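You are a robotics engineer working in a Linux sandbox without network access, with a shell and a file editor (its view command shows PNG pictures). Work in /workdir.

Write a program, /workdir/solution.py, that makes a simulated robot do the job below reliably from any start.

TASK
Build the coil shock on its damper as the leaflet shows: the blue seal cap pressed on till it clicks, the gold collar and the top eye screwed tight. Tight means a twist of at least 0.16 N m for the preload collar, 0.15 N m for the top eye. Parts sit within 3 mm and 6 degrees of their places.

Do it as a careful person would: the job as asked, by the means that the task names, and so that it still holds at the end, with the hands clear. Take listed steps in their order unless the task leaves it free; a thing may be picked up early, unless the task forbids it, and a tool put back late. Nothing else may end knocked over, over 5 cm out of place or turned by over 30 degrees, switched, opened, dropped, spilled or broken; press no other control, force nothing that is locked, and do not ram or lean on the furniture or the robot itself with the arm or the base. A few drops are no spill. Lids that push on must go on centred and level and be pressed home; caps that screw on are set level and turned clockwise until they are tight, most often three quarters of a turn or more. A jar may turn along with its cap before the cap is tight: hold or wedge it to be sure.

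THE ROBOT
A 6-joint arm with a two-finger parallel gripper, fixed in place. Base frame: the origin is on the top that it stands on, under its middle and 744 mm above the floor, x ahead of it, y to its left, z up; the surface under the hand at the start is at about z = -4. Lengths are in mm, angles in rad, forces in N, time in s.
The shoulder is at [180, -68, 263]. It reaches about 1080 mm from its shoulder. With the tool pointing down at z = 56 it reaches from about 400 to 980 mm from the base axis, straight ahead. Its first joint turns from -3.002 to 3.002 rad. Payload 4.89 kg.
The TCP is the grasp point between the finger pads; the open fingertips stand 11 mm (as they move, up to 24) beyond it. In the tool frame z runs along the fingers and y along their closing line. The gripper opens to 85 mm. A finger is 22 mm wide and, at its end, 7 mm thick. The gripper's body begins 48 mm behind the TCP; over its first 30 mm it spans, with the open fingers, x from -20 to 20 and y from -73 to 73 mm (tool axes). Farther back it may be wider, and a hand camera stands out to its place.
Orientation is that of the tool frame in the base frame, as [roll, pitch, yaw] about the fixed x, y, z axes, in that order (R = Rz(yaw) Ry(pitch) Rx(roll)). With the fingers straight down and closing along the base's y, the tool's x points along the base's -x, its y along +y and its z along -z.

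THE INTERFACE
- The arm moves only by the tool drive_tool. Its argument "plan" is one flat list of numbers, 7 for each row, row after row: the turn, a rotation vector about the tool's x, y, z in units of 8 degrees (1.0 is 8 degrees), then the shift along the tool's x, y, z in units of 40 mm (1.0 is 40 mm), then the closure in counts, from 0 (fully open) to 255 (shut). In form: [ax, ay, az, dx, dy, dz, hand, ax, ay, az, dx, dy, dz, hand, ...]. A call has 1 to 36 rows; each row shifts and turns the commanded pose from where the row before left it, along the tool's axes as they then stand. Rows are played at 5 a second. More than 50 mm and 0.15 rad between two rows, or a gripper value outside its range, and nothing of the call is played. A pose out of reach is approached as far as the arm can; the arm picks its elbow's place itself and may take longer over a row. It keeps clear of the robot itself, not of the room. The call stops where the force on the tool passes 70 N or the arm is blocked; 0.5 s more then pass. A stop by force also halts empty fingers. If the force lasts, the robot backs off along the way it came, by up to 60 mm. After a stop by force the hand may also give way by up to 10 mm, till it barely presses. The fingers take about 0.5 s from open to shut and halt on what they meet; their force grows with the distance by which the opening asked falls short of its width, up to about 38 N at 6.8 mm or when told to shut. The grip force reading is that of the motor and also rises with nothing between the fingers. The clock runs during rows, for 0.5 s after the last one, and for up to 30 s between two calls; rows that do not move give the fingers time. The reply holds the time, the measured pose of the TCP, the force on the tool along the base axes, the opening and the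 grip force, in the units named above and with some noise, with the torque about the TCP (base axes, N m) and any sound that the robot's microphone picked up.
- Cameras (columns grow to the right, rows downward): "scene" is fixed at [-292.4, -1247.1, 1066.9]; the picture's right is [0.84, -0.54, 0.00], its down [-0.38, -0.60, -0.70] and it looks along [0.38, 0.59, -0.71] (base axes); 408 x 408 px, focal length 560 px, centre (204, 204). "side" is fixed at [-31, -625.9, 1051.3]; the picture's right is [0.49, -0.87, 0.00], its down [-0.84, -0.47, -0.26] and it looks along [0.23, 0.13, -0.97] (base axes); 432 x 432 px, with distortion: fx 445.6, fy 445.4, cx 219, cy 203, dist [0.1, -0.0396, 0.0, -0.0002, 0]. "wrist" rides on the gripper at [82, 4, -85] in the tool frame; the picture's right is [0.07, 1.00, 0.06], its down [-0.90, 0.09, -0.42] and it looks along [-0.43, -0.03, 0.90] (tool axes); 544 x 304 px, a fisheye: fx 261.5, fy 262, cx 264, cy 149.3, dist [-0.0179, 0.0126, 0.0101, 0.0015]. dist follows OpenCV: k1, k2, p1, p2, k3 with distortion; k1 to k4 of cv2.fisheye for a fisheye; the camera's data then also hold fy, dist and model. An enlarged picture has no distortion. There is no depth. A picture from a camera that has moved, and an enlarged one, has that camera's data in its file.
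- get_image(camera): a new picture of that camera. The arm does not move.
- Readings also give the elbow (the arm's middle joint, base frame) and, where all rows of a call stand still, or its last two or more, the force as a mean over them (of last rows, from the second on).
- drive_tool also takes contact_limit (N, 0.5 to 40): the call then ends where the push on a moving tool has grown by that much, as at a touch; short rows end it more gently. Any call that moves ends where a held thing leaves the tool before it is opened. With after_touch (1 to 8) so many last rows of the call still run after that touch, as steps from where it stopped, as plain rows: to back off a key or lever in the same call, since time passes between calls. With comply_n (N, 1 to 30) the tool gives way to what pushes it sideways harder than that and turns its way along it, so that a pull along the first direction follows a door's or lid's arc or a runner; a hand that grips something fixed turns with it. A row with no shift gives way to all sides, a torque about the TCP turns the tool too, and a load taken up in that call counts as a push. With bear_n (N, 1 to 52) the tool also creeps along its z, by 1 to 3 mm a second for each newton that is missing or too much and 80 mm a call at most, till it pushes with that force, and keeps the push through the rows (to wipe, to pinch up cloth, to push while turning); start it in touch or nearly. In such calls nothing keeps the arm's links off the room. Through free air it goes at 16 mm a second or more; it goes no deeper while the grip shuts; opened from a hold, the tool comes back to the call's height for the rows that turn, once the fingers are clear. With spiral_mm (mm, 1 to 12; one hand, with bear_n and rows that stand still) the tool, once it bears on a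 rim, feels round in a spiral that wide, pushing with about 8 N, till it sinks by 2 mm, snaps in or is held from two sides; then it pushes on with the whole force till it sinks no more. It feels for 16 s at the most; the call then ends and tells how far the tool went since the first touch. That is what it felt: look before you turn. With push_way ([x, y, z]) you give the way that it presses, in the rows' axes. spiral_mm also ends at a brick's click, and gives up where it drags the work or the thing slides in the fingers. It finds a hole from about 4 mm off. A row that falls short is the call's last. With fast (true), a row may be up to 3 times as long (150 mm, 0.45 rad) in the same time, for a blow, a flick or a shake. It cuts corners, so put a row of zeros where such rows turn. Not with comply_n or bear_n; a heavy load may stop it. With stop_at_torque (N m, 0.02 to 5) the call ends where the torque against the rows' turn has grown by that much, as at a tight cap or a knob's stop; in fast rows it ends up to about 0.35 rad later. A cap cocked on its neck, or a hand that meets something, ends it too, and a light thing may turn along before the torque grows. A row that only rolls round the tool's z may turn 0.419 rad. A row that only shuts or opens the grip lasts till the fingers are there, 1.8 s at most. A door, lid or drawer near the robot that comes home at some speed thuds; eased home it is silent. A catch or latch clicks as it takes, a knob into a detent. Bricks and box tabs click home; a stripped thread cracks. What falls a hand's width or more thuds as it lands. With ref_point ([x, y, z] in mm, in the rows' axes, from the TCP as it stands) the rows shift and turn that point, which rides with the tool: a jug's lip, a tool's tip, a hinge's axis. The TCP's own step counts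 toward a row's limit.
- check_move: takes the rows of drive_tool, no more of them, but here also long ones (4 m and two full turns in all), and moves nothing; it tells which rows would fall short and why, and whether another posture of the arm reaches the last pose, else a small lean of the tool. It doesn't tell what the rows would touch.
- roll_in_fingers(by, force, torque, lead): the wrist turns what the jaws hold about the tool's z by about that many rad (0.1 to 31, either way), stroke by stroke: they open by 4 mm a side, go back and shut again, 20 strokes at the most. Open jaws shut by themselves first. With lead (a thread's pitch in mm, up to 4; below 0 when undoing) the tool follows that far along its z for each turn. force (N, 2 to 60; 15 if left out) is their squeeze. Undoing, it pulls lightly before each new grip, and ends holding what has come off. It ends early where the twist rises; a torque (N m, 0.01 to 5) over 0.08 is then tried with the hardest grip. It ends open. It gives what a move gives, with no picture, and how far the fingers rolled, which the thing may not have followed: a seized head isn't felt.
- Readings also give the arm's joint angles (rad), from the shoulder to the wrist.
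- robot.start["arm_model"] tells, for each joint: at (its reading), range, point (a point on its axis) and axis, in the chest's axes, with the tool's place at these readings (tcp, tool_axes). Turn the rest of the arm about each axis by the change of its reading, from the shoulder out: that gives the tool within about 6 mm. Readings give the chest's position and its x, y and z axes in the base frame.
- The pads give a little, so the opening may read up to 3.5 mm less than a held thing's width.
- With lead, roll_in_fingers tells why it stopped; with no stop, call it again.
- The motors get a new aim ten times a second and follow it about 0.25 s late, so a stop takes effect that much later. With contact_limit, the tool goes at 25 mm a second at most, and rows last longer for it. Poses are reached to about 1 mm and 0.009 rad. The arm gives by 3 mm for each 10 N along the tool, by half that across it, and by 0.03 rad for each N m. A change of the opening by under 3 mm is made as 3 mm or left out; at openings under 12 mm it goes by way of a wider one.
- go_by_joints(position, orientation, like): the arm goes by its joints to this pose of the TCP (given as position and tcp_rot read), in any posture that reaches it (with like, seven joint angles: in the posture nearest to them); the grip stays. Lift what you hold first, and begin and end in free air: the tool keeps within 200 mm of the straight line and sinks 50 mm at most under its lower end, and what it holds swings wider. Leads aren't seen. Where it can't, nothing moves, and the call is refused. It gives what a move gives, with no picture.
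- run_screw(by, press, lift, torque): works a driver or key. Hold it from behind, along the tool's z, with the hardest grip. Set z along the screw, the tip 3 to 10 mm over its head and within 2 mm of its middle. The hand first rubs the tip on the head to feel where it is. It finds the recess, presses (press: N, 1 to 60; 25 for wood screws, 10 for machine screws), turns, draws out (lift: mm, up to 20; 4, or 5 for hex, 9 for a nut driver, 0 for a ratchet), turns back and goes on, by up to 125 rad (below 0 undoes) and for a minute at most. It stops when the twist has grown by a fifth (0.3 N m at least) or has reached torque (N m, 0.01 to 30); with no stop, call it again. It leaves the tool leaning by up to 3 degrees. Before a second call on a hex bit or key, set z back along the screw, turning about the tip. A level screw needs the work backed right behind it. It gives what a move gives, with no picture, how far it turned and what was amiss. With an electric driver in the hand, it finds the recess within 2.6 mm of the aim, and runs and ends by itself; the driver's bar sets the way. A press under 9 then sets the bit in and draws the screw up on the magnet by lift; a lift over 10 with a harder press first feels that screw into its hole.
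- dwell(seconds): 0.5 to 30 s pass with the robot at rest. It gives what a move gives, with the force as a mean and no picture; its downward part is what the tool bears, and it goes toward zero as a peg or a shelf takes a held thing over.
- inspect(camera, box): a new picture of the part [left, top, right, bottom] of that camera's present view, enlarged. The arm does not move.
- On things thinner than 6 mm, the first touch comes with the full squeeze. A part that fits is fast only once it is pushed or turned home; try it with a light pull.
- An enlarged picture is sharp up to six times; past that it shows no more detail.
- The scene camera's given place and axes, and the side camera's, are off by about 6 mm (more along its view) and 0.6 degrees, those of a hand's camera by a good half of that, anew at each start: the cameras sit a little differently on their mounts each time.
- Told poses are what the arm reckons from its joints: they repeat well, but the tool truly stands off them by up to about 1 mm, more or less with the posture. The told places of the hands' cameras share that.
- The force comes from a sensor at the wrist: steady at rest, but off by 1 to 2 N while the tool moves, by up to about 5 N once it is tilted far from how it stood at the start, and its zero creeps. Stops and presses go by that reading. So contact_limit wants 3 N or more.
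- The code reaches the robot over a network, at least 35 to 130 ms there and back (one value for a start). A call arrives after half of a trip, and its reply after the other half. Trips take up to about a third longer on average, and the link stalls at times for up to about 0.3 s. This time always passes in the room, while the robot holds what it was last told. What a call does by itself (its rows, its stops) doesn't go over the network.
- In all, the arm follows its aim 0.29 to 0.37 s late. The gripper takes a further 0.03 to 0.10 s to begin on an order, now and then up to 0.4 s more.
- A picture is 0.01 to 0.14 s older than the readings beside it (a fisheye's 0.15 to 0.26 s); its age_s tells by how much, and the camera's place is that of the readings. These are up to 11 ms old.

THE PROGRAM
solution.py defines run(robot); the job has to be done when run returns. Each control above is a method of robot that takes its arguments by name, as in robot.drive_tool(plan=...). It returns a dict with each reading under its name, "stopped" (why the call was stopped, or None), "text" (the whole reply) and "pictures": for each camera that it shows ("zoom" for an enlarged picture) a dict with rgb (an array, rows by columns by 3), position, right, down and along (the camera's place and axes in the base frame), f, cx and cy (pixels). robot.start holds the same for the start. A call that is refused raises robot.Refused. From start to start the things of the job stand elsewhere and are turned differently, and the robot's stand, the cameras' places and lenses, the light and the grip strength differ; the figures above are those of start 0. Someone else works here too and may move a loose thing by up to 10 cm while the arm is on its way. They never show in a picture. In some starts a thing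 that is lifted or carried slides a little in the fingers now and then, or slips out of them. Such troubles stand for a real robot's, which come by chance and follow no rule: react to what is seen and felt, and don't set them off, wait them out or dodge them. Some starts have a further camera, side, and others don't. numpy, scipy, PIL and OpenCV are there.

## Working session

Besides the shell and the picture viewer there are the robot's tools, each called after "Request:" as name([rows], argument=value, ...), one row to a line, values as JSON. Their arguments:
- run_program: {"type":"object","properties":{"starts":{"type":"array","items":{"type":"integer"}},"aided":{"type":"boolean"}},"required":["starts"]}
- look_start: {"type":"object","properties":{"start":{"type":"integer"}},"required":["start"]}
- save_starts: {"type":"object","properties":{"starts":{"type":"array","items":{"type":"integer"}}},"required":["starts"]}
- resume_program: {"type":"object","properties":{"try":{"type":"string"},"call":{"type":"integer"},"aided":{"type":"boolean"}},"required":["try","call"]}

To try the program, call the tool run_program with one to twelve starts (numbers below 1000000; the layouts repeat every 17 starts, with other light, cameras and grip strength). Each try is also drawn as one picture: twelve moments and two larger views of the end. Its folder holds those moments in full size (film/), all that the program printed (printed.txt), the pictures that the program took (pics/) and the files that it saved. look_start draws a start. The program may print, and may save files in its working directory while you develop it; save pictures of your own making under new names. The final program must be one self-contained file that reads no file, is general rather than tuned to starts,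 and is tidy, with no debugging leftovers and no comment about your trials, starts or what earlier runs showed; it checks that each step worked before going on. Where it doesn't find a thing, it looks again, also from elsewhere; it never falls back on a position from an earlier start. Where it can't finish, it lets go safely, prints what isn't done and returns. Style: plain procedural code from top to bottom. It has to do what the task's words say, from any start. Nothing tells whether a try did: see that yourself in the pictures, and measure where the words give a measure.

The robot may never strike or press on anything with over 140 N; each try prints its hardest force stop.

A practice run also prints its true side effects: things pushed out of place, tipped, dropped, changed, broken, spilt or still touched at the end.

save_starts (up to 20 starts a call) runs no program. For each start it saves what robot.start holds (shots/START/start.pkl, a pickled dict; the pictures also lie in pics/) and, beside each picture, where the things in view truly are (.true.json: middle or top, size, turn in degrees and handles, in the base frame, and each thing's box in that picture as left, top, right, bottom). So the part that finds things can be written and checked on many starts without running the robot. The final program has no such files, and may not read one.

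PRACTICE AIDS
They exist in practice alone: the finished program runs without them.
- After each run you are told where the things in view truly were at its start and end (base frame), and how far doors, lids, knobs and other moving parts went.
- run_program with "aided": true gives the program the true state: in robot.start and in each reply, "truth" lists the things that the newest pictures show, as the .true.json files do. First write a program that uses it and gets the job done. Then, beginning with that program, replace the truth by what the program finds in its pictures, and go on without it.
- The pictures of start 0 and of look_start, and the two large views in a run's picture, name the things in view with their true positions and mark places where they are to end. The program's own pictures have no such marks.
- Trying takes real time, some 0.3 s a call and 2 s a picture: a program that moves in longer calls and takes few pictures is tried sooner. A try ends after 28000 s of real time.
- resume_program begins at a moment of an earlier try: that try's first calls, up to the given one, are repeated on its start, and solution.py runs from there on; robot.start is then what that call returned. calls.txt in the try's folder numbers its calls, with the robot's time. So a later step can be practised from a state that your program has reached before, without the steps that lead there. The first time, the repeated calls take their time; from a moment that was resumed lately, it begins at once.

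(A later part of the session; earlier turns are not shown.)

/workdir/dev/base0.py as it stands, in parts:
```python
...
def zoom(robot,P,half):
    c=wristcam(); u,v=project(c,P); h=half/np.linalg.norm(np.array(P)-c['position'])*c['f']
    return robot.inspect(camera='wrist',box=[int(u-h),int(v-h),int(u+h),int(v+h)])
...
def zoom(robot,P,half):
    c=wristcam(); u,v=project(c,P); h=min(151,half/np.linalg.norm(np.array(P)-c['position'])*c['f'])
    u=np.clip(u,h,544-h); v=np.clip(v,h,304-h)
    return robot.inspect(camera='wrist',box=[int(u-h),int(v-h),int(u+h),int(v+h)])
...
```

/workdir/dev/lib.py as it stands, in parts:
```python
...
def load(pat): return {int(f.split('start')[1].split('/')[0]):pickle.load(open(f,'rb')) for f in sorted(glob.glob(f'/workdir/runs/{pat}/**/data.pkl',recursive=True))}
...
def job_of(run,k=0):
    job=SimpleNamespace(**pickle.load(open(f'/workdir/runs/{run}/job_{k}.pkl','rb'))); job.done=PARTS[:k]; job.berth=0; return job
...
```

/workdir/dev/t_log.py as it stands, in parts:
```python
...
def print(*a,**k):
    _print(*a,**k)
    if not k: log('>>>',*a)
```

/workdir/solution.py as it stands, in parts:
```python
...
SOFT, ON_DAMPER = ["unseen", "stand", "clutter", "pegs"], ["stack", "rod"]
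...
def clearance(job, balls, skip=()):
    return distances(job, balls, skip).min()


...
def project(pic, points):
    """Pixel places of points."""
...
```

Request:
run_program(starts=[228,229,230,231,232,233,234,235,236,237,239,240])

```text
start 228: the program ran to its end; ended at 1689 s after 1169 calls; force stops 0; side effects: none; picture: runs/053_start228/film.png
truly, at the start (base frame, mm): shock damper middle [327.0, -380.0, 87.0], turned -125.0 degrees; thrust washer middle [449.0, -213.0, 14.0], turned -89.0 degrees; spring seat middle [474.0, -118.0, 4.0], turned -11.0 degrees; bump washer middle [375.0, -667.0, 14.0], turned 109.0 degrees; bump stop middle [319.0, -227.0, 9.0], turned -96.0 degrees; dust sleeve middle [334.0, -529.0, 32.0], turned -20.0 degrees; coil spring middle [342.0, -117.0, 42.0], turned -148.0 degrees; spring retainer middle [519.0, -600.0, 13.0], turned -105.0 degrees; rebound ring middle [396.0, -212.0, 4.0], turned -59.0 degrees; preload collar middle [474.0, -653.0, 6.0], turned 114.0 degrees; seal cap middle [343.0, -640.0, 5.0], turned -11.0 degrees; top eye middle [413.0, -582.0, 10.0], turned 72.0 degrees; spring board middle [369.0, -165.0, 3.0], turned -87.0 degrees; shock leaflet middle [673.0, -259.0, 123.0], turned -75.0 degrees; wiping cloth middle [304.0, 126.0, 10.0], its own corners [[328.0, 160.0, -9.0], [386.0, 97.0, -9.0], [246.0, 51.0, -9.0], [233.0, 236.0, -9.0]], 29% lying open
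truly, at the end (base frame, mm): shock damper middle [327.0, -380.0, 87.0], turned -125.0 degrees; thrust washer middle [327.0, -379.0, 73.0], turned -92.0 degrees; spring seat middle [326.0, -380.0, 79.0], turned 58.0 degrees; bump washer middle [327.0, -379.0, 111.0], turned 63.0 degrees; bump stop middle [327.0, -380.0, 121.0], turned -140.0 degrees; dust sleeve middle [327.0, -379.0, 116.0], turned -17.0 degrees; coil spring middle [326.0, -380.0, 120.0], turned 177.0 degrees; spring retainer middle [326.0, -380.0, 162.0], turned -69.0 degrees; rebound ring middle [327.0, -380.0, 172.0], turned -83.0 degrees; preload collar middle [327.0, -380.0, 67.0], turned -127.0 degrees; seal cap middle [327.0, -380.0, 105.0], turned -18.0 degrees; top eye middle [327.0, -380.0, 195.0], turned -25.0 degrees; collar board middle [429.0, -587.0, 3.0], turned -65.0 degrees; spring board middle [369.0, -165.0, 3.0], turned -87.0 degrees
Trouble: the spring seat left the fingers.
Trouble: the spring retainer sat fast on its peg.
Trouble: the spring retainer sat fast on its peg.
Trouble: the spring retainer sat fast on its peg.
The coil shock is built.

start 229: the program ran to its end; ended at 1686 s after 1176 calls; force stops 0; side effects: none; picture: runs/053_start229/film.png
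truly, at the start (base frame, mm): shock damper middle [253.0, -465.0, 92.0], turned 122.0 degrees; thrust washer middle [363.0, -325.0, 21.0], turned 69.0 degrees; spring seat middle [393.0, -740.0, 20.0], turned 124.0 degrees; bump washer middle [241.0, -723.0, 21.0], turned 107.0 degrees; bump stop middle [346.0, -237.0, 17.0], turned -72.0 degrees; dust sleeve middle [336.0, -786.0, 39.0], turned 14.0 degrees; coil spring middle [486.0, -165.0, 22.0], turned 100.0 degrees; spring retainer middle [197.0, -246.0, 12.0], turned -156.0 degrees; rebound ring middle [369.0, -783.0, 12.0], turned -50.0 degrees; preload collar middle [255.0, -583.0, 13.0], turned -31.0 degrees; seal cap middle [368.0, -182.0, 13.0], turned -67.0 degrees; top eye middle [345.0, -600.0, 17.0], turned 53.0 degrees
truly, at the end (base frame, mm): shock damper middle [254.0, -465.0, 92.0], turned 122.0 degrees; thrust washer middle [255.0, -465.0, 79.0], turned 47.0 degrees; spring seat middle [255.0, -464.0, 84.0], turned 5.0 degrees; bump washer middle [255.0, -465.0, 115.0], turned 177.0 degrees; bump stop middle [255.0, -465.0, 125.0], turned -91.0 degrees; dust sleeve middle [255.0, -464.0, 120.0], turned -29.0 degrees; coil spring middle [255.0, -464.0, 123.0], turned 39.0 degrees; spring retainer middle [255.0, -465.0, 164.0], turned 58.0 degrees; rebound ring middle [255.0, -464.0, 173.0], turned 11.0 degrees; preload collar middle [254.0, -465.0, 72.0], turned 140.0 degrees; seal cap middle [254.0, -465.0, 109.0], turned -21.0 degrees; top eye middle [255.0, -465.0, 196.0], turned 59.0 degrees; collar board middle [326.0, -678.0, 11.0], turned -97.0 degrees; spring board middle [295.0, -264.0, 11.0], turned -96.0 degrees
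Trouble: the thrust washer sat fast on its peg.
The coil shock is built.

start 230: the program ran to its end; ended at 1738 s after 1143 calls; force stops 0; side effects: none; picture: runs/053_start230/film.png
truly, at the start (base frame, mm): shock damper middle [232.0, -490.0, 99.0], turned 62.0 degrees; thrust washer middle [317.0, -339.0, 19.0], turned -108.0 degrees; spring seat middle [286.0, -288.0, 12.0], turned -141.0 degrees; bump washer middle [190.0, -761.0, 19.0], turned -63.0 degrees; bump stop middle [309.0, -235.0, 16.0], turned 127.0 degrees; dust sleeve middle [144.0, -609.0, 40.0], turned 87.0 degrees; coil spring middle [265.0, -202.0, 51.0], turned 41.0 degrees; spring retainer middle [269.0, -712.0, 12.0], turned 85.0 degrees; rebound ring middle [359.0, -814.0, 3.0], turned 44.0 degrees; preload collar middle [343.0, -725.0, 20.0], turned -139.0 degrees; seal cap middle [196.0, -316.0, 12.0], turned 124.0 degrees; top eye middle [203.0, -789.0, 17.0], turned 154.0 degrees; collar board middle [257.0, -691.0, 10.0], turned -77.0 degrees
truly, at the end (base frame, mm): shock damper middle [233.0, -490.0, 99.0], turned 62.0 degrees; thrust washer middle [233.0, -489.0, 84.0], turned -135.0 degrees; spring seat middle [233.0, -490.0, 90.0], turned -146.0 degrees; bump washer middle [233.0, -490.0, 123.0], turned 80.0 degrees; bump stop middle [233.0, -490.0, 134.0], turned 118.0 degrees; dust sleeve middle [233.0, -490.0, 128.0], turned 96.0 degrees; coil spring middle [233.0, -490.0, 132.0], turned 19.0 degrees; spring retainer middle [233.0, -490.0, 176.0], turned 73.0 degrees; rebound ring middle [233.0, -490.0, 186.0], turned -97.0 degrees; preload collar middle [233.0, -490.0, 77.0], turned 123.0 degrees; seal cap middle [233.0, -490.0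, 117.0], turned 166.0 degrees; top eye middle [233.0, -490.0, 210.0], turned -62.0 degrees; collar board middle [258.0, -689.0, 10.0], turned -77.0 degrees; spring board middle [240.0, -287.0, 10.0], turned -89.0 degrees; shock leaflet middle [533.0, -430.0, 131.0], turned -85.0 degrees
Trouble: the fingers missed the rebound ring.
Trouble: the fingers met something beside the top eye.
The coil shock is built.

start 231: the program ran to its end; ended at 3410 s after 2095 calls; force stops 0; side effects: none; picture: runs/053_start231/film.png
truly, at the start (base frame, mm): shock damper middle [285.0, -289.0, 98.0], turned -63.0 degrees; thrust washer middle [424.0, -93.0, 21.0], turned 125.0 degrees; spring seat middle [234.0, -442.0, 13.0], turned 65.0 degrees; bump washer middle [221.0, -545.0, 21.0], turned -87.0 degrees; bump stop middle [233.0, -192.0, 17.0], turned 171.0 degrees; dust sleeve middle [322.0, -586.0, 41.0], turned 93.0 degrees; coil spring middle [423.0, -7.0, 51.0], turned 56.0 degrees; spring retainer middle [286.0, -20.0, 13.0], turned -149.0 degrees; rebound ring middle [191.0, -512.0, 13.0], turned 91.0 degrees; preload collar middle [396.0, -551.0, 22.0], turned 52.0 degrees; seal cap middle [367.0, 21.0, 13.0], turned 89.0 degrees; top eye middle [353.0, -431.0, 18.0], turned 91.0 degrees; collar board middle [313.0, -500.0, 11.0], turned -92.0 degrees
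truly, at the end (base frame, mm): shock damper middle [285.0, -289.0, 98.0], turned -63.0 degrees; thrust washer middle [285.0, -289.0, 84.0], turned 132.0 degrees; spring seat middle [284.0, -289.0, 90.0], turned 98.0 degrees; bump washer middle [285.0, -289.0, 122.0], turned -32.0 degrees; bump stop middle [284.0, -289.0, 133.0], turned 70.0 degrees; dust sleeve middle [284.0, -288.0, 128.0], turned 114.0 degrees; coil spring middle [720.0, -16.0, 24.0], turned -12.0 degrees; spring retainer middle [286.0, -20.0, 13.0], turned -149.0 degrees; rebound ring middle [191.0, -512.0, 13.0], turned 91.0 degrees; preload collar middle [285.0, -289.0, 77.0], turned 121.0 degrees; seal cap middle [285.0, -289.0, 116.0], turned -28.0 degrees; top eye middle [353.0, -430.0, 18.0], turned 91.0 degrees; collar board middle [313.0, -500.0, 11.0], turned -92.0 degrees; spring board middle [328.0, -73.0, 11.0], turned -72.0 degrees
Trouble: the preload collar left the fingers.
Trouble: the coil spring left the fingers.
Trouble: the coil spring was not found.
Trouble: the coil spring was not found.
Trouble: the coil spring was not found.
Trouble: the coil spring was not found.
Trouble: the coil spring was not found.
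Trouble: the coil spring was not found.
Trouble: the coil spring was not found.
Trouble: the coil spring was not found.
Trouble: the coil spring was not found.
Trouble: the coil spring was not found.
Trouble: the coil spring was not found.
Not fitted: coil spring, spring retainer, rebound ring, top eye.

start 232: the program ran to its end; ended at 1495 s after 1076 calls; force stops 0; side effects: none; picture: runs/053_start232/film.png
truly, at the start (base frame, mm): shock damper middle [395.0, -360.0, 93.0], turned 8.0 degrees; thrust washer middle [490.0, -164.0, 17.0], turned -96.0 degrees; spring seat middle [551.0, -595.0, 17.0], turned -145.0 degrees; bump washer middle [383.0, -634.0, 17.0], turned 122.0 degrees; bump stop middle [392.0, -139.0, 13.0], turned -17.0 degrees; dust sleeve middle [570.0, -507.0, 36.0], turned -122.0 degrees; coil spring middle [338.0, -196.0, 47.0], turned 28.0 degrees; spring retainer middle [398.0, -218.0, 9.0], turned -81.0 degrees; rebound ring middle [440.0, -594.0, 9.0], turned -148.0 degrees; preload collar middle [420.0, -540.0, 10.0], turned -27.0 degrees; seal cap middle [338.0, -81.0, 9.0], turned 21.0 degrees; top eye middle [495.0, -454.0, 9.0], turned 132.0 degrees; spring board middle [399.0, -133.0, 7.0], turned -80.0 degrees; collar board middle [459.0, -568.0, 7.0], turned -77.0 degrees; shock leaflet middle [701.0, -265.0, 127.0], turned -84.0 degrees
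truly, at the end (base frame, mm): shock damper middle [395.0, -361.0, 93.0], turned 7.0 degrees; thrust washer middle [395.0, -360.0, 79.0], turned -88.0 degrees; spring seat middle [395.0, -361.0, 84.0], turned -65.0 degrees; bump washer middle [395.0, -361.0, 117.0], turned 107.0 degrees; bump stop middle [395.0, -361.0, 127.0], turned -51.0 degrees; dust sleeve middle [395.0, -361.0, 122.0], turned -126.0 degrees; coil spring middle [395.0, -360.0, 126.0], turned 13.0 degrees; spring retainer middle [395.0, -360.0, 169.0], turned -94.0 degrees; rebound ring middle [395.0, -361.0, 178.0], turned -144.0 degrees; preload collar middle [395.0, -361.0, 72.0], turned 106.0 degrees; seal cap middle [395.0, -361.0, 110.0], turned -8.0 degrees; top eye middle [395.0, -361.0, 202.0], turned 164.0 degrees; collar board middle [459.0, -568.0, 7.0], turned -77.0 degrees; spring board middle [399.0, -133.0, 7.0], turned -80.0 degrees
The coil shock is built.

start 233: the program ran to its end; ended at 1623 s after 1153 calls; force stops 0; side effects: none; picture: runs/053_start233/film.png
truly, at the start (base frame, mm): shock damper middle [295.0, -469.0, 90.0], turned -84.0 degrees; thrust washer middle [420.0, -267.0, 18.0], turned 112.0 degrees; spring seat middle [316.0, -266.0, 9.0], turned 16.0 degrees; bump washer middle [213.0, -748.0, 18.0], turned -86.0 degrees; bump stop middle [212.0, -268.0, 14.0], turned -107.0 degrees; dust sleeve middle [346.0, -783.0, 36.0], turned 16.0 degrees; coil spring middle [357.0, -160.0, 46.0], turned -59.0 degrees; spring retainer middle [246.0, -784.0, 9.0], turned -79.0 degrees; rebound ring middle [308.0, -625.0, 9.0], turned 105.0 degrees; preload collar middle [387.0, -738.0, 19.0], turned -162.0 degrees; seal cap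 middle [267.0, -295.0, 9.0], turned -9.0 degrees; top eye middle [190.0, -642.0, 14.0], turned -106.0 degrees; shock leaflet middle [619.0, -375.0, 127.0], turned -92.0 degrees; spring board middle [337.0, -213.0, 8.0], turned -92.0 degrees; collar board middle [300.0, -691.0, 8.0], turned -86.0 degrees
truly, at the end (base frame, mm): shock damper middle [295.0, -468.0, 90.0], turned -84.0 degrees; thrust washer middle [296.0, -468.0, 76.0], turned 109.0 degrees; spring seat middle [295.0, -468.0, 82.0], turned -10.0 degrees; bump washer middle [295.0, -468.0, 113.0], turned 50.0 degrees; bump stop middle [296.0, -468.0, 123.0], turned -134.0 degrees; dust sleeve middle [296.0, -469.0, 118.0], turned 80.0 degrees; coil spring middle [296.0, -469.0, 122.0], turned -85.0 degrees; spring retainer middle [295.0, -468.0, 163.0], turned -64.0 degrees; rebound ring middle [295.0, -469.0, 172.0], turned 109.0 degrees; preload collar middle [295.0, -468.0, 70.0], turned -155.0 degrees; seal cap middle [295.0, -468.0, 107.0], turned -66.0 degrees; top eye middle [295.0, -468.0, 195.0], turned -69.0 degrees; collar board middle [300.0, -691.0, 8.0], turned -86.0 degrees; shock leaflet middle [619.0, -375.0, 127.0], turned -92.0 degrees
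The coil shock is built.

start 234: the program ran to its end; ended at 1594 s after 1107 calls; force stops 0; side effects: none; picture: runs/053_start234/film.png
truly, at the start (base frame, mm): shock damper middle [465.0, -312.0, 89.0], turned -63.0 degrees; thrust washer middle [449.0, -152.0, 19.0], turned 116.0 degrees; spring seat middle [540.0, -607.0, 19.0], turned -97.0 degrees; bump washer middle [388.0, -599.0, 19.0], turned 85.0 degrees; bump stop middle [351.0, -79.0, 15.0], turned -159.0 degrees; dust sleeve middle [375.0, -521.0, 36.0], turned -95.0 degrees; coil spring middle [300.0, -146.0, 46.0], turned -5.0 degrees; spring retainer middle [455.0, -567.0, 10.0], turned -119.0 degrees; rebound ring middle [421.0, -617.0, 10.0], turned -161.0 degrees; preload collar middle [371.0, -148.0, 11.0], turned -168.0 degrees; seal cap middle [505.0, -134.0, 1.0], turned -123.0 degrees; top eye middle [561.0, -541.0, 15.0], turned -82.0 degrees
truly, at the end (base frame, mm): shock damper middle [466.0, -312.0, 89.0], turned -63.0 degrees; thrust washer middle [465.0, -313.0, 76.0], turned 111.0 degrees; spring seat middle [465.0, -312.0, 81.0], turned -4.0 degrees; bump washer middle [465.0, -312.0, 111.0], turned 77.0 degrees; bump stop middle [466.0, -312.0, 121.0], turned 170.0 degrees; dust sleeve middle [465.0, -312.0, 116.0], turned -75.0 degrees; coil spring middle [465.0, -312.0, 120.0], turned -6.0 degrees; spring retainer middle [466.0, -312.0, 160.0], turned -90.0 degrees; rebound ring middle [466.0, -313.0, 169.0], turned -156.0 degrees; preload collar middle [466.0, -312.0, 69.0], turned -105.0 degrees; seal cap middle [466.0, -312.0, 105.0], turned 11.0 degrees; top eye middle [466.0, -312.0, 191.0], turned -56.0 degrees; shock leaflet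 middle [680.0, -143.0, 129.0], turned -78.0 degrees; collar board middle [468.0, -552.0, 9.0], turned -93.0 degrees; spring board middle [365.0, -120.0, 9.0], turned -76.0 degrees
Trouble: the fingers met something above the seal cap.
Trouble: the fingers met something beside the seal cap.
The coil shock is built.

start 235: the program ran to its end; ended at 1497 s after 1057 calls; force stops 0; side effects: none; picture: runs/053_start235/film.png
truly, at the start (base frame, mm): shock damper middle [136.0, -519.0, 87.0], turned -16.0 degrees; thrust washer middle [294.0, -379.0, 13.0], turned 79.0 degrees; spring seat middle [60.0, -819.0, 4.0], turned 7.0 degrees; bump washer middle [70.0, -767.0, 13.0], turned -109.0 degrees; bump stop middle [145.0, -324.0, 9.0], turned -144.0 degrees; dust sleeve middle [200.0, -627.0, 31.0], turned 173.0 degrees; coil spring middle [238.0, -227.0, 41.0], turned -3.0 degrees; spring retainer middle [223.0, -408.0, 4.0], turned -28.0 degrees; rebound ring middle [54.0, -685.0, 4.0], turned 85.0 degrees; preload collar middle [245.0, -777.0, 13.0], turned 175.0 degrees; seal cap middle [341.0, -239.0, 5.0], turned -161.0 degrees; top eye middle [129.0, -830.0, 6.0], turned 28.0 degrees; shock leaflet middle [526.0, -532.0, 124.0], turned -102.0 degrees; spring board middle [220.0, -312.0, 3.0], turned -100.0 degrees; collar board middle [163.0, -719.0, 3.0], turned -93.0 degrees
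truly, at the end (base frame, mm): shock damper middle [137.0, -519.0, 87.0], turned -17.0 degrees; thrust washer middle [137.0, -518.0, 73.0], turned 60.0 degrees; spring seat middle [137.0, -519.0, 78.0], turned 95.0 degrees; bump washer middle [137.0, -519.0, 110.0], turned -30.0 degrees; bump stop middle [137.0, -519.0, 120.0], turned -172.0 degrees; dust sleeve middle [137.0, -518.0, 115.0], turned 170.0 degrees; coil spring middle [137.0, -519.0, 118.0], turned -37.0 degrees; spring retainer middle [137.0, -519.0, 160.0], turned -50.0 degrees; rebound ring middle [137.0, -518.0, 170.0], turned 91.0 degrees; preload collar middle [137.0, -519.0, 66.0], turned 152.0 degrees; seal cap middle [137.0, -519.0, 104.0], turned 173.0 degrees; top eye middle [137.0, -519.0, 193.0], turned -37.0 degrees; collar board middle [163.0, -719.0, 3.0], turned -93.0 degrees; spring board middle [220.0, -312.0, 3.0], turned -100.0 degrees; shock leaflet middle [526.0, -532.0, 124.0], turned -102.0 degrees
The coil shock is built.

start 236: the program ran to its end; ended at 1599 s after 1081 calls; force stops 0; side effects: none; picture: runs/053_start236/film.png
truly, at the start (base frame, mm): shock damper middle [346.0, -319.0, 90.0], turned -73.0 degrees; thrust washer middle [413.0, -164.0, 14.0], turned 76.0 degrees; spring seat middle [449.0, -565.0, 14.0], turned 136.0 degrees; bump washer middle [287.0, -607.0, 14.0], turned -83.0 degrees; bump stop middle [348.0, -197.0, 11.0], turned 1.0 degrees; dust sleeve middle [250.0, -511.0, 34.0], turned 101.0 degrees; coil spring middle [448.0, -30.0, 44.0], turned 9.0 degrees; spring retainer middle [346.0, -75.0, 6.0], turned -44.0 degrees; rebound ring middle [462.0, -480.0, 6.0], turned -39.0 degrees; preload collar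 middle [350.0, -620.0, 7.0], turned -96.0 degrees; seal cap middle [394.0, -206.0, 7.0], turned -103.0 degrees; top eye middle [444.0, -647.0, 5.0], turned -134.0 degrees
truly, at the end (base frame, mm): shock damper middle [349.0, -319.0, 90.0], turned -73.0 degrees; thrust washer middle [350.0, -319.0, 76.0], turned 169.0 degrees; spring seat middle [349.0, -320.0, 82.0], turned 104.0 degrees; bump washer middle [349.0, -319.0, 114.0], turned -68.0 degrees; bump stop middle [349.0, -319.0, 124.0], turned -70.0 degrees; dust sleeve middle [349.0, -319.0, 119.0], turned 129.0 degrees; coil spring middle [348.0, -319.0, 123.0], turned -39.0 degrees; spring retainer middle [349.0, -319.0, 165.0], turned -73.0 degrees; rebound ring middle [349.0, -319.0, 174.0], turned -29.0 degrees; preload collar middle [349.0, -319.0, 69.0], turned -27.0 degrees; seal cap middle [349.0, -319.0, 107.0], turned 169.0 degrees; top eye middle [349.0, -319.0, 198.0], turned -158.0 degrees; collar board middle [356.0, -532.0, 5.0], turned -75.0 degrees; shock leaflet middle [635.0, -258.0, 126.0], turned -90.0 degrees; spring board middle [334.0, -106.0, 5.0], turned -93.0 degrees
The coil shock is built.

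start 237: the program ran to its end; ended at 1660 s after 1146 calls; force stops 0; side effects: none; picture: runs/053_start237/film.png
truly, at the start (base frame, mm): shock damper middle [193.0, -404.0, 95.0], turned -97.0 degrees; thrust washer middle [353.0, -266.0, 20.0], turned -107.0 degrees; spring seat middle [261.0, -694.0, 20.0], turned 33.0 degrees; bump washer middle [108.0, -676.0, 20.0], turned -107.0 degrees; bump stop middle [365.0, -120.0, 17.0], turned -164.0 degrees; dust sleeve middle [126.0, -566.0, 40.0], turned -24.0 degrees; coil spring middle [303.0, -168.0, 50.0], turned 172.0 degrees; spring retainer middle [358.0, -338.0, 5.0], turned 58.0 degrees; rebound ring middle [85.0, -491.0, 4.0], turned 89.0 degrees; preload collar middle [167.0, -724.0, 13.0], turned -158.0 degrees; seal cap middle [397.0, -130.0, 13.0], turned -12.0 degrees; top eye middle [276.0, -605.0, 17.0], turned 86.0 degrees; shock leaflet middle [522.0, -412.0, 132.0], turned -94.0 degrees; collar board middle [193.0, -635.0, 11.0], turned -96.0 degrees; spring board middle [285.0, -205.0, 11.0], turned -99.0 degrees
truly, at the end (base frame, mm): shock damper middle [193.0, -404.0, 95.0], turned -97.0 degrees; thrust washer middle [193.0, -404.0, 81.0], turned -107.0 degrees; spring seat middle [193.0, -404.0, 87.0], turned -12.0 degrees; bump washer middle [193.0, -404.0, 118.0], turned -112.0 degrees; bump stop middle [193.0, -404.0, 129.0], turned 90.0 degrees; dust sleeve middle [193.0, -404.0, 123.0], turned -6.0 degrees; coil spring middle [193.0, -404.0, 127.0], turned 136.0 degrees; spring retainer middle [193.0, -404.0, 169.0], turned 112.0 degrees; rebound ring middle [193.0, -404.0, 178.0], turned 79.0 degrees; preload collar middle [193.0, -404.0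, 75.0], turned 2.0 degrees; seal cap middle [193.0, -404.0, 112.0], turned -39.0 degrees; top eye middle [193.0, -404.0, 202.0], turned 149.0 degrees; collar board middle [193.0, -635.0, 11.0], turned -96.0 degrees; shock leaflet middle [522.0, -412.0, 132.0], turned -94.0 degrees; spring board middle [283.0, -205.0, 11.0], turned -99.0 degrees
Trouble: the spring retainer left the fingers.
Trouble: the fingers met something beside the spring retainer.
The coil shock is built.

start 239: the program ran to its end; ended at 1441 s after 1011 calls; force stops 0; side effects: none; picture: runs/053_start239/film.png
truly, at the start (base frame, mm): shock damper middle [250.0, -472.0, 83.0], turned 80.0 degrees; thrust washer middle [392.0, -318.0, 15.0], turned -90.0 degrees; spring seat middle [346.0, -745.0, 14.0], turned -80.0 degrees; bump washer middle [189.0, -754.0, 15.0], turned -100.0 degrees; bump stop middle [211.0, -213.0, 10.0], turned -108.0 degrees; dust sleeve middle [408.0, -682.0, 22.0], turned 2.0 degrees; coil spring middle [414.0, -187.0, 41.0], turned 17.0 degrees; spring retainer middle [305.0, -281.0, 5.0], turned 120.0 degrees; rebound ring middle [300.0, -631.0, 5.0], turned -97.0 degrees; preload collar middle [187.0, -706.0, 6.0], turned -45.0 degrees; seal cap middle [277.0, -166.0, 6.0], turned -18.0 degrees; top eye middle [315.0, -693.0, 10.0], turned -110.0 degrees; shock leaflet middle [608.0, -490.0, 124.0], turned -96.0 degrees; spring board middle [321.0, -263.0, 4.0], turned -96.0 degrees
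truly, at the end (base frame, mm): shock damper middle [251.0, -472.0, 83.0], turned 80.0 degrees; thrust washer middle [250.0, -472.0, 70.0], turned -102.0 degrees; spring seat middle [251.0, -473.0, 75.0], turned 5.0 degrees; bump washer middle [251.0, -472.0, 106.0], turned -150.0 degrees; bump stop middle [250.0, -472.0, 115.0], turned -122.0 degrees; dust sleeve middle [251.0, -472.0, 110.0], turned 4.0 degrees; coil spring middle [251.0, -472.0, 114.0], turned -29.0 degrees; spring retainer middle [251.0, -472.0, 154.0], turned 98.0 degrees; rebound ring middle [251.0, -472.0, 163.0], turned -141.0 degrees; preload collar middle [251.0, -472.0, 64.0], turned -47.0 degrees; seal cap middle [251.0, -472.0, 100.0], turned -14.0 degrees; top eye middle [251.0, -472.0, 185.0], turned 138.0 degrees; collar board middle [268.0, -701.0, 4.0], turned -87.0 degrees; spring board middle [321.0, -263.0, 4.0], turned -96.0 degrees
Trouble: the fingers missed the rebound ring.
Trouble: the fingers missed the rebound ring.
The coil shock is built.

start 240: the program ran to its end; ended at 1837 s after 1328 calls; force stops 0; side effects: none; picture: runs/053_start240/film.png
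truly, at the start (base frame, mm): shock damper middle [414.0, -389.0, 93.0], turned -99.0 degrees; thrust washer middle [483.0, -185.0, 24.0], turned 103.0 degrees; spring seat middle [396.0, -255.0, 14.0], turned 141.0 degrees; bump washer middle [385.0, -650.0, 24.0], turned 67.0 degrees; bump stop middle [495.0, -232.0, 19.0], turned -177.0 degrees; dust sleeve middle [555.0, -557.0, 40.0], turned 161.0 degrees; coil spring middle [477.0, -73.0, 50.0], turned 132.0 degrees; spring retainer middle [432.0, -594.0, 14.0], turned -31.0 degrees; rebound ring middle [414.0, -702.0, 14.0], turned 93.0 degrees; preload collar middle [546.0, -660.0, 24.0], turned 17.0 degrees; seal cap middle [312.0, -188.0, 15.0], turned -66.0 degrees; top eye middle [388.0, -544.0, 19.0], turned -122.0 degrees; shock leaflet middle [717.0, -272.0, 133.0], turned -77.0 degrees; spring board middle [393.0, -154.0, 13.0], turned -75.0 degrees
truly, at the end (base frame, mm): shock damper middle [415.0, -391.0, 93.0], turned -101.0 degrees; thrust washer middle [415.0, -391.0, 79.0], turned 168.0 degrees; spring seat middle [415.0, -391.0, 84.0], turned 104.0 degrees; bump washer middle [415.0, -391.0, 115.0], turned 28.0 degrees; bump stop middle [415.0, -391.0, 125.0], turned -160.0 degrees; dust sleeve middle [415.0, -391.0, 120.0], turned 166.0 degrees; coil spring middle [415.0, -391.0, 123.0], turned 94.0 degrees; spring retainer middle [415.0, -391.0, 164.0], turned -92.0 degrees; rebound ring middle [415.0, -391.0, 173.0], turned 104.0 degrees; preload collar middle [415.0, -391.0, 73.0], turned -42.0 degrees; seal cap middle [415.0, -391.0, 109.0], turned -82.0 degrees; top eye middle [415.0, -391.0, 195.0], turned -52.0 degrees; collar board middle [470.0, -603.0, 13.0], turned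 -94.0 degrees; shock leaflet middle [717.0, -272.0, 133.0], turned -77.0 degrees
Trouble: the fingers missed the thrust washer.
Trouble: the thrust washer sat fast on its peg.
Trouble: the fingers missed the spring retainer.
The coil shock is built.
```

View /workdir/runs/053_start231/film.png

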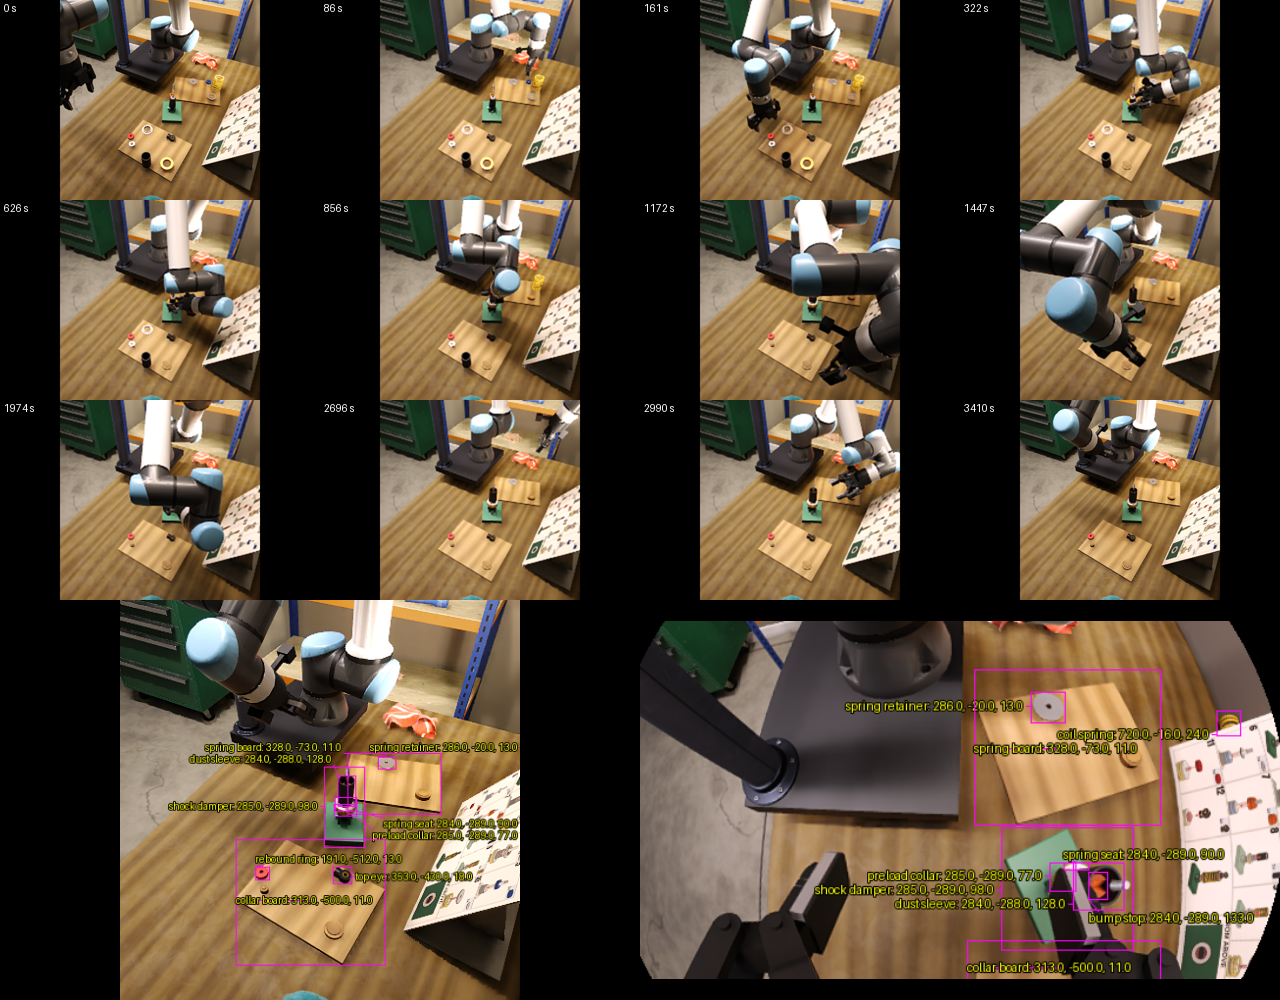

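```bash
cd /workdir && cp solution.py final_v2.py.txt && rm -rf dev_bak6 && cp -r dev dev_bak6 && grep -n "log(\|pickle\|truth" solution.py | cut -c1-110; python3 - <<'E'
exec(open('/workdir/dev/lib.py').read())
job=job_of('040_start95'); print(job.leaflet,job.damper)
S=np.array([720,-16,24.]); foot,back=job.leaflet; print('behind',(S[:2]-foot)@back,'along',(S[:2]-foot)@[-back[1],back[0]],'from damper',(S-job.damper)[:2]@back,(S-job.damper)[:2]@[-back[1],back[0]],'clear',clearance(job,np.array([[*S[:2],job.table,0]]),SOFT))
fs=sorted(glob.glob('runs/053_start231/pics/*zoom.json'),key=lambda f:int(f.split('/')[-1].split('_')[0])); o=[]
for f in fs:
    pic={k:(np.array(v) if isinstance(v,list) else v) for k,v in json.load(open(f)).items()}
    n=int(f.split('/')[-1].split('_')[0]); im=cv2.imread(f[:-4]+'png'); u=project(pic,S)
    if n>1000 and (S-pic['position'])@pic['along']>0 and (u>0).all() and (u<im.shape[1::-1]).all(): o.append((n,u.round().tolist(),round(np.linalg.norm(S-pic['position']))))
print(len(o),o[:10])
E
```

```text
492:        red, green, blue = cv2.split(np.log(cv2.GaussianBlur(np.float32(pic["rgb"]), None, 0.8) + 12))
691:            doubt = np.abs(np.log(4 * (np.sort(sides) + 1) / [98, 128])).sum() + on_paper[border].mean()
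(array([ 521. , -268.1]), array([1., 0.])) [ 284.09 -289.21    0.13]
behind 199.0 along 252.10000000000002 from damper 435.9120776859433 273.2131923691938 clear -1.0
13 [(1067, [502.0, 140.0], 737), (1126, [61.0, 529.0], 423), (1246, [60.0, 530.0], 423), (1371, [63.0, 529.0], 423), (1491, [63.0, 529.0], 423), (1560, [501.0, 140.0], 736), (1617, [61.0, 529.0], 423), (1739, [60.0, 529.0], 423), (1863, [61.0, 526.0], 423), (1923, [503.0, 138.0], 737)]
```

```bash
cd /workdir && for f in $(grep -l "coil spring left\|dust sleeve left" runs/*/printed.txt); do echo "$(echo $f | cut -d/ -f2) $(grep -o 'coil spring left\|dust sleeve left' $f | tr '\n' ',') $(grep 'is built\|Not fitted' $f | cut -c1-40)"; done; echo whole: $(grep -l "is built\|Not fitted" runs/*/printed.txt | wc -l); cat runs/053_*/printed.txt | grep Trouble | sed 's/Trouble: //' | sort | uniq -c; cmp solution.py runs/053_start240/solution.py && echo same; python3 - <<'E'
import ast,re
s=open('/workdir/solution.py').read(); t=ast.parse(s)
print('unused:',[n.name for n in t.body if isinstance(n,ast.FunctionDef) and len(re.findall(r'\b'+n.name+r'\b',s))<2])
E
```

```text
034_start55 dust sleeve left, The coil shock is built.
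034_start67 coil spring left,coil spring left, The coil shock is built.
036_start75 coil spring left,coil spring left, The coil shock is built.
046_start208 coil spring left, The coil shock is built.
047_start217 coil spring left, The coil shock is built.
053_start231 coil spring left, Not fitted: coil spring, spring retainer
whole: 107
      1 the coil spring left the fingers.
     11 the coil spring was not found.
      1 the fingers met something above the seal cap.
      1 the fingers met something beside the seal cap.
      1 the fingers met something beside the spring retainer.
      1 the fingers met something beside the top eye.
      3 the fingers missed the rebound ring.
      1 the fingers missed the spring retainer.
      1 the fingers missed the thrust washer.
      1 the preload collar left the fingers.
      1 the spring retainer left the fingers.
      3 the spring retainer sat fast on its peg.
      1 the spring seat left the fingers.
      2 the thrust washer sat fast on its peg.
same
unused: []
```

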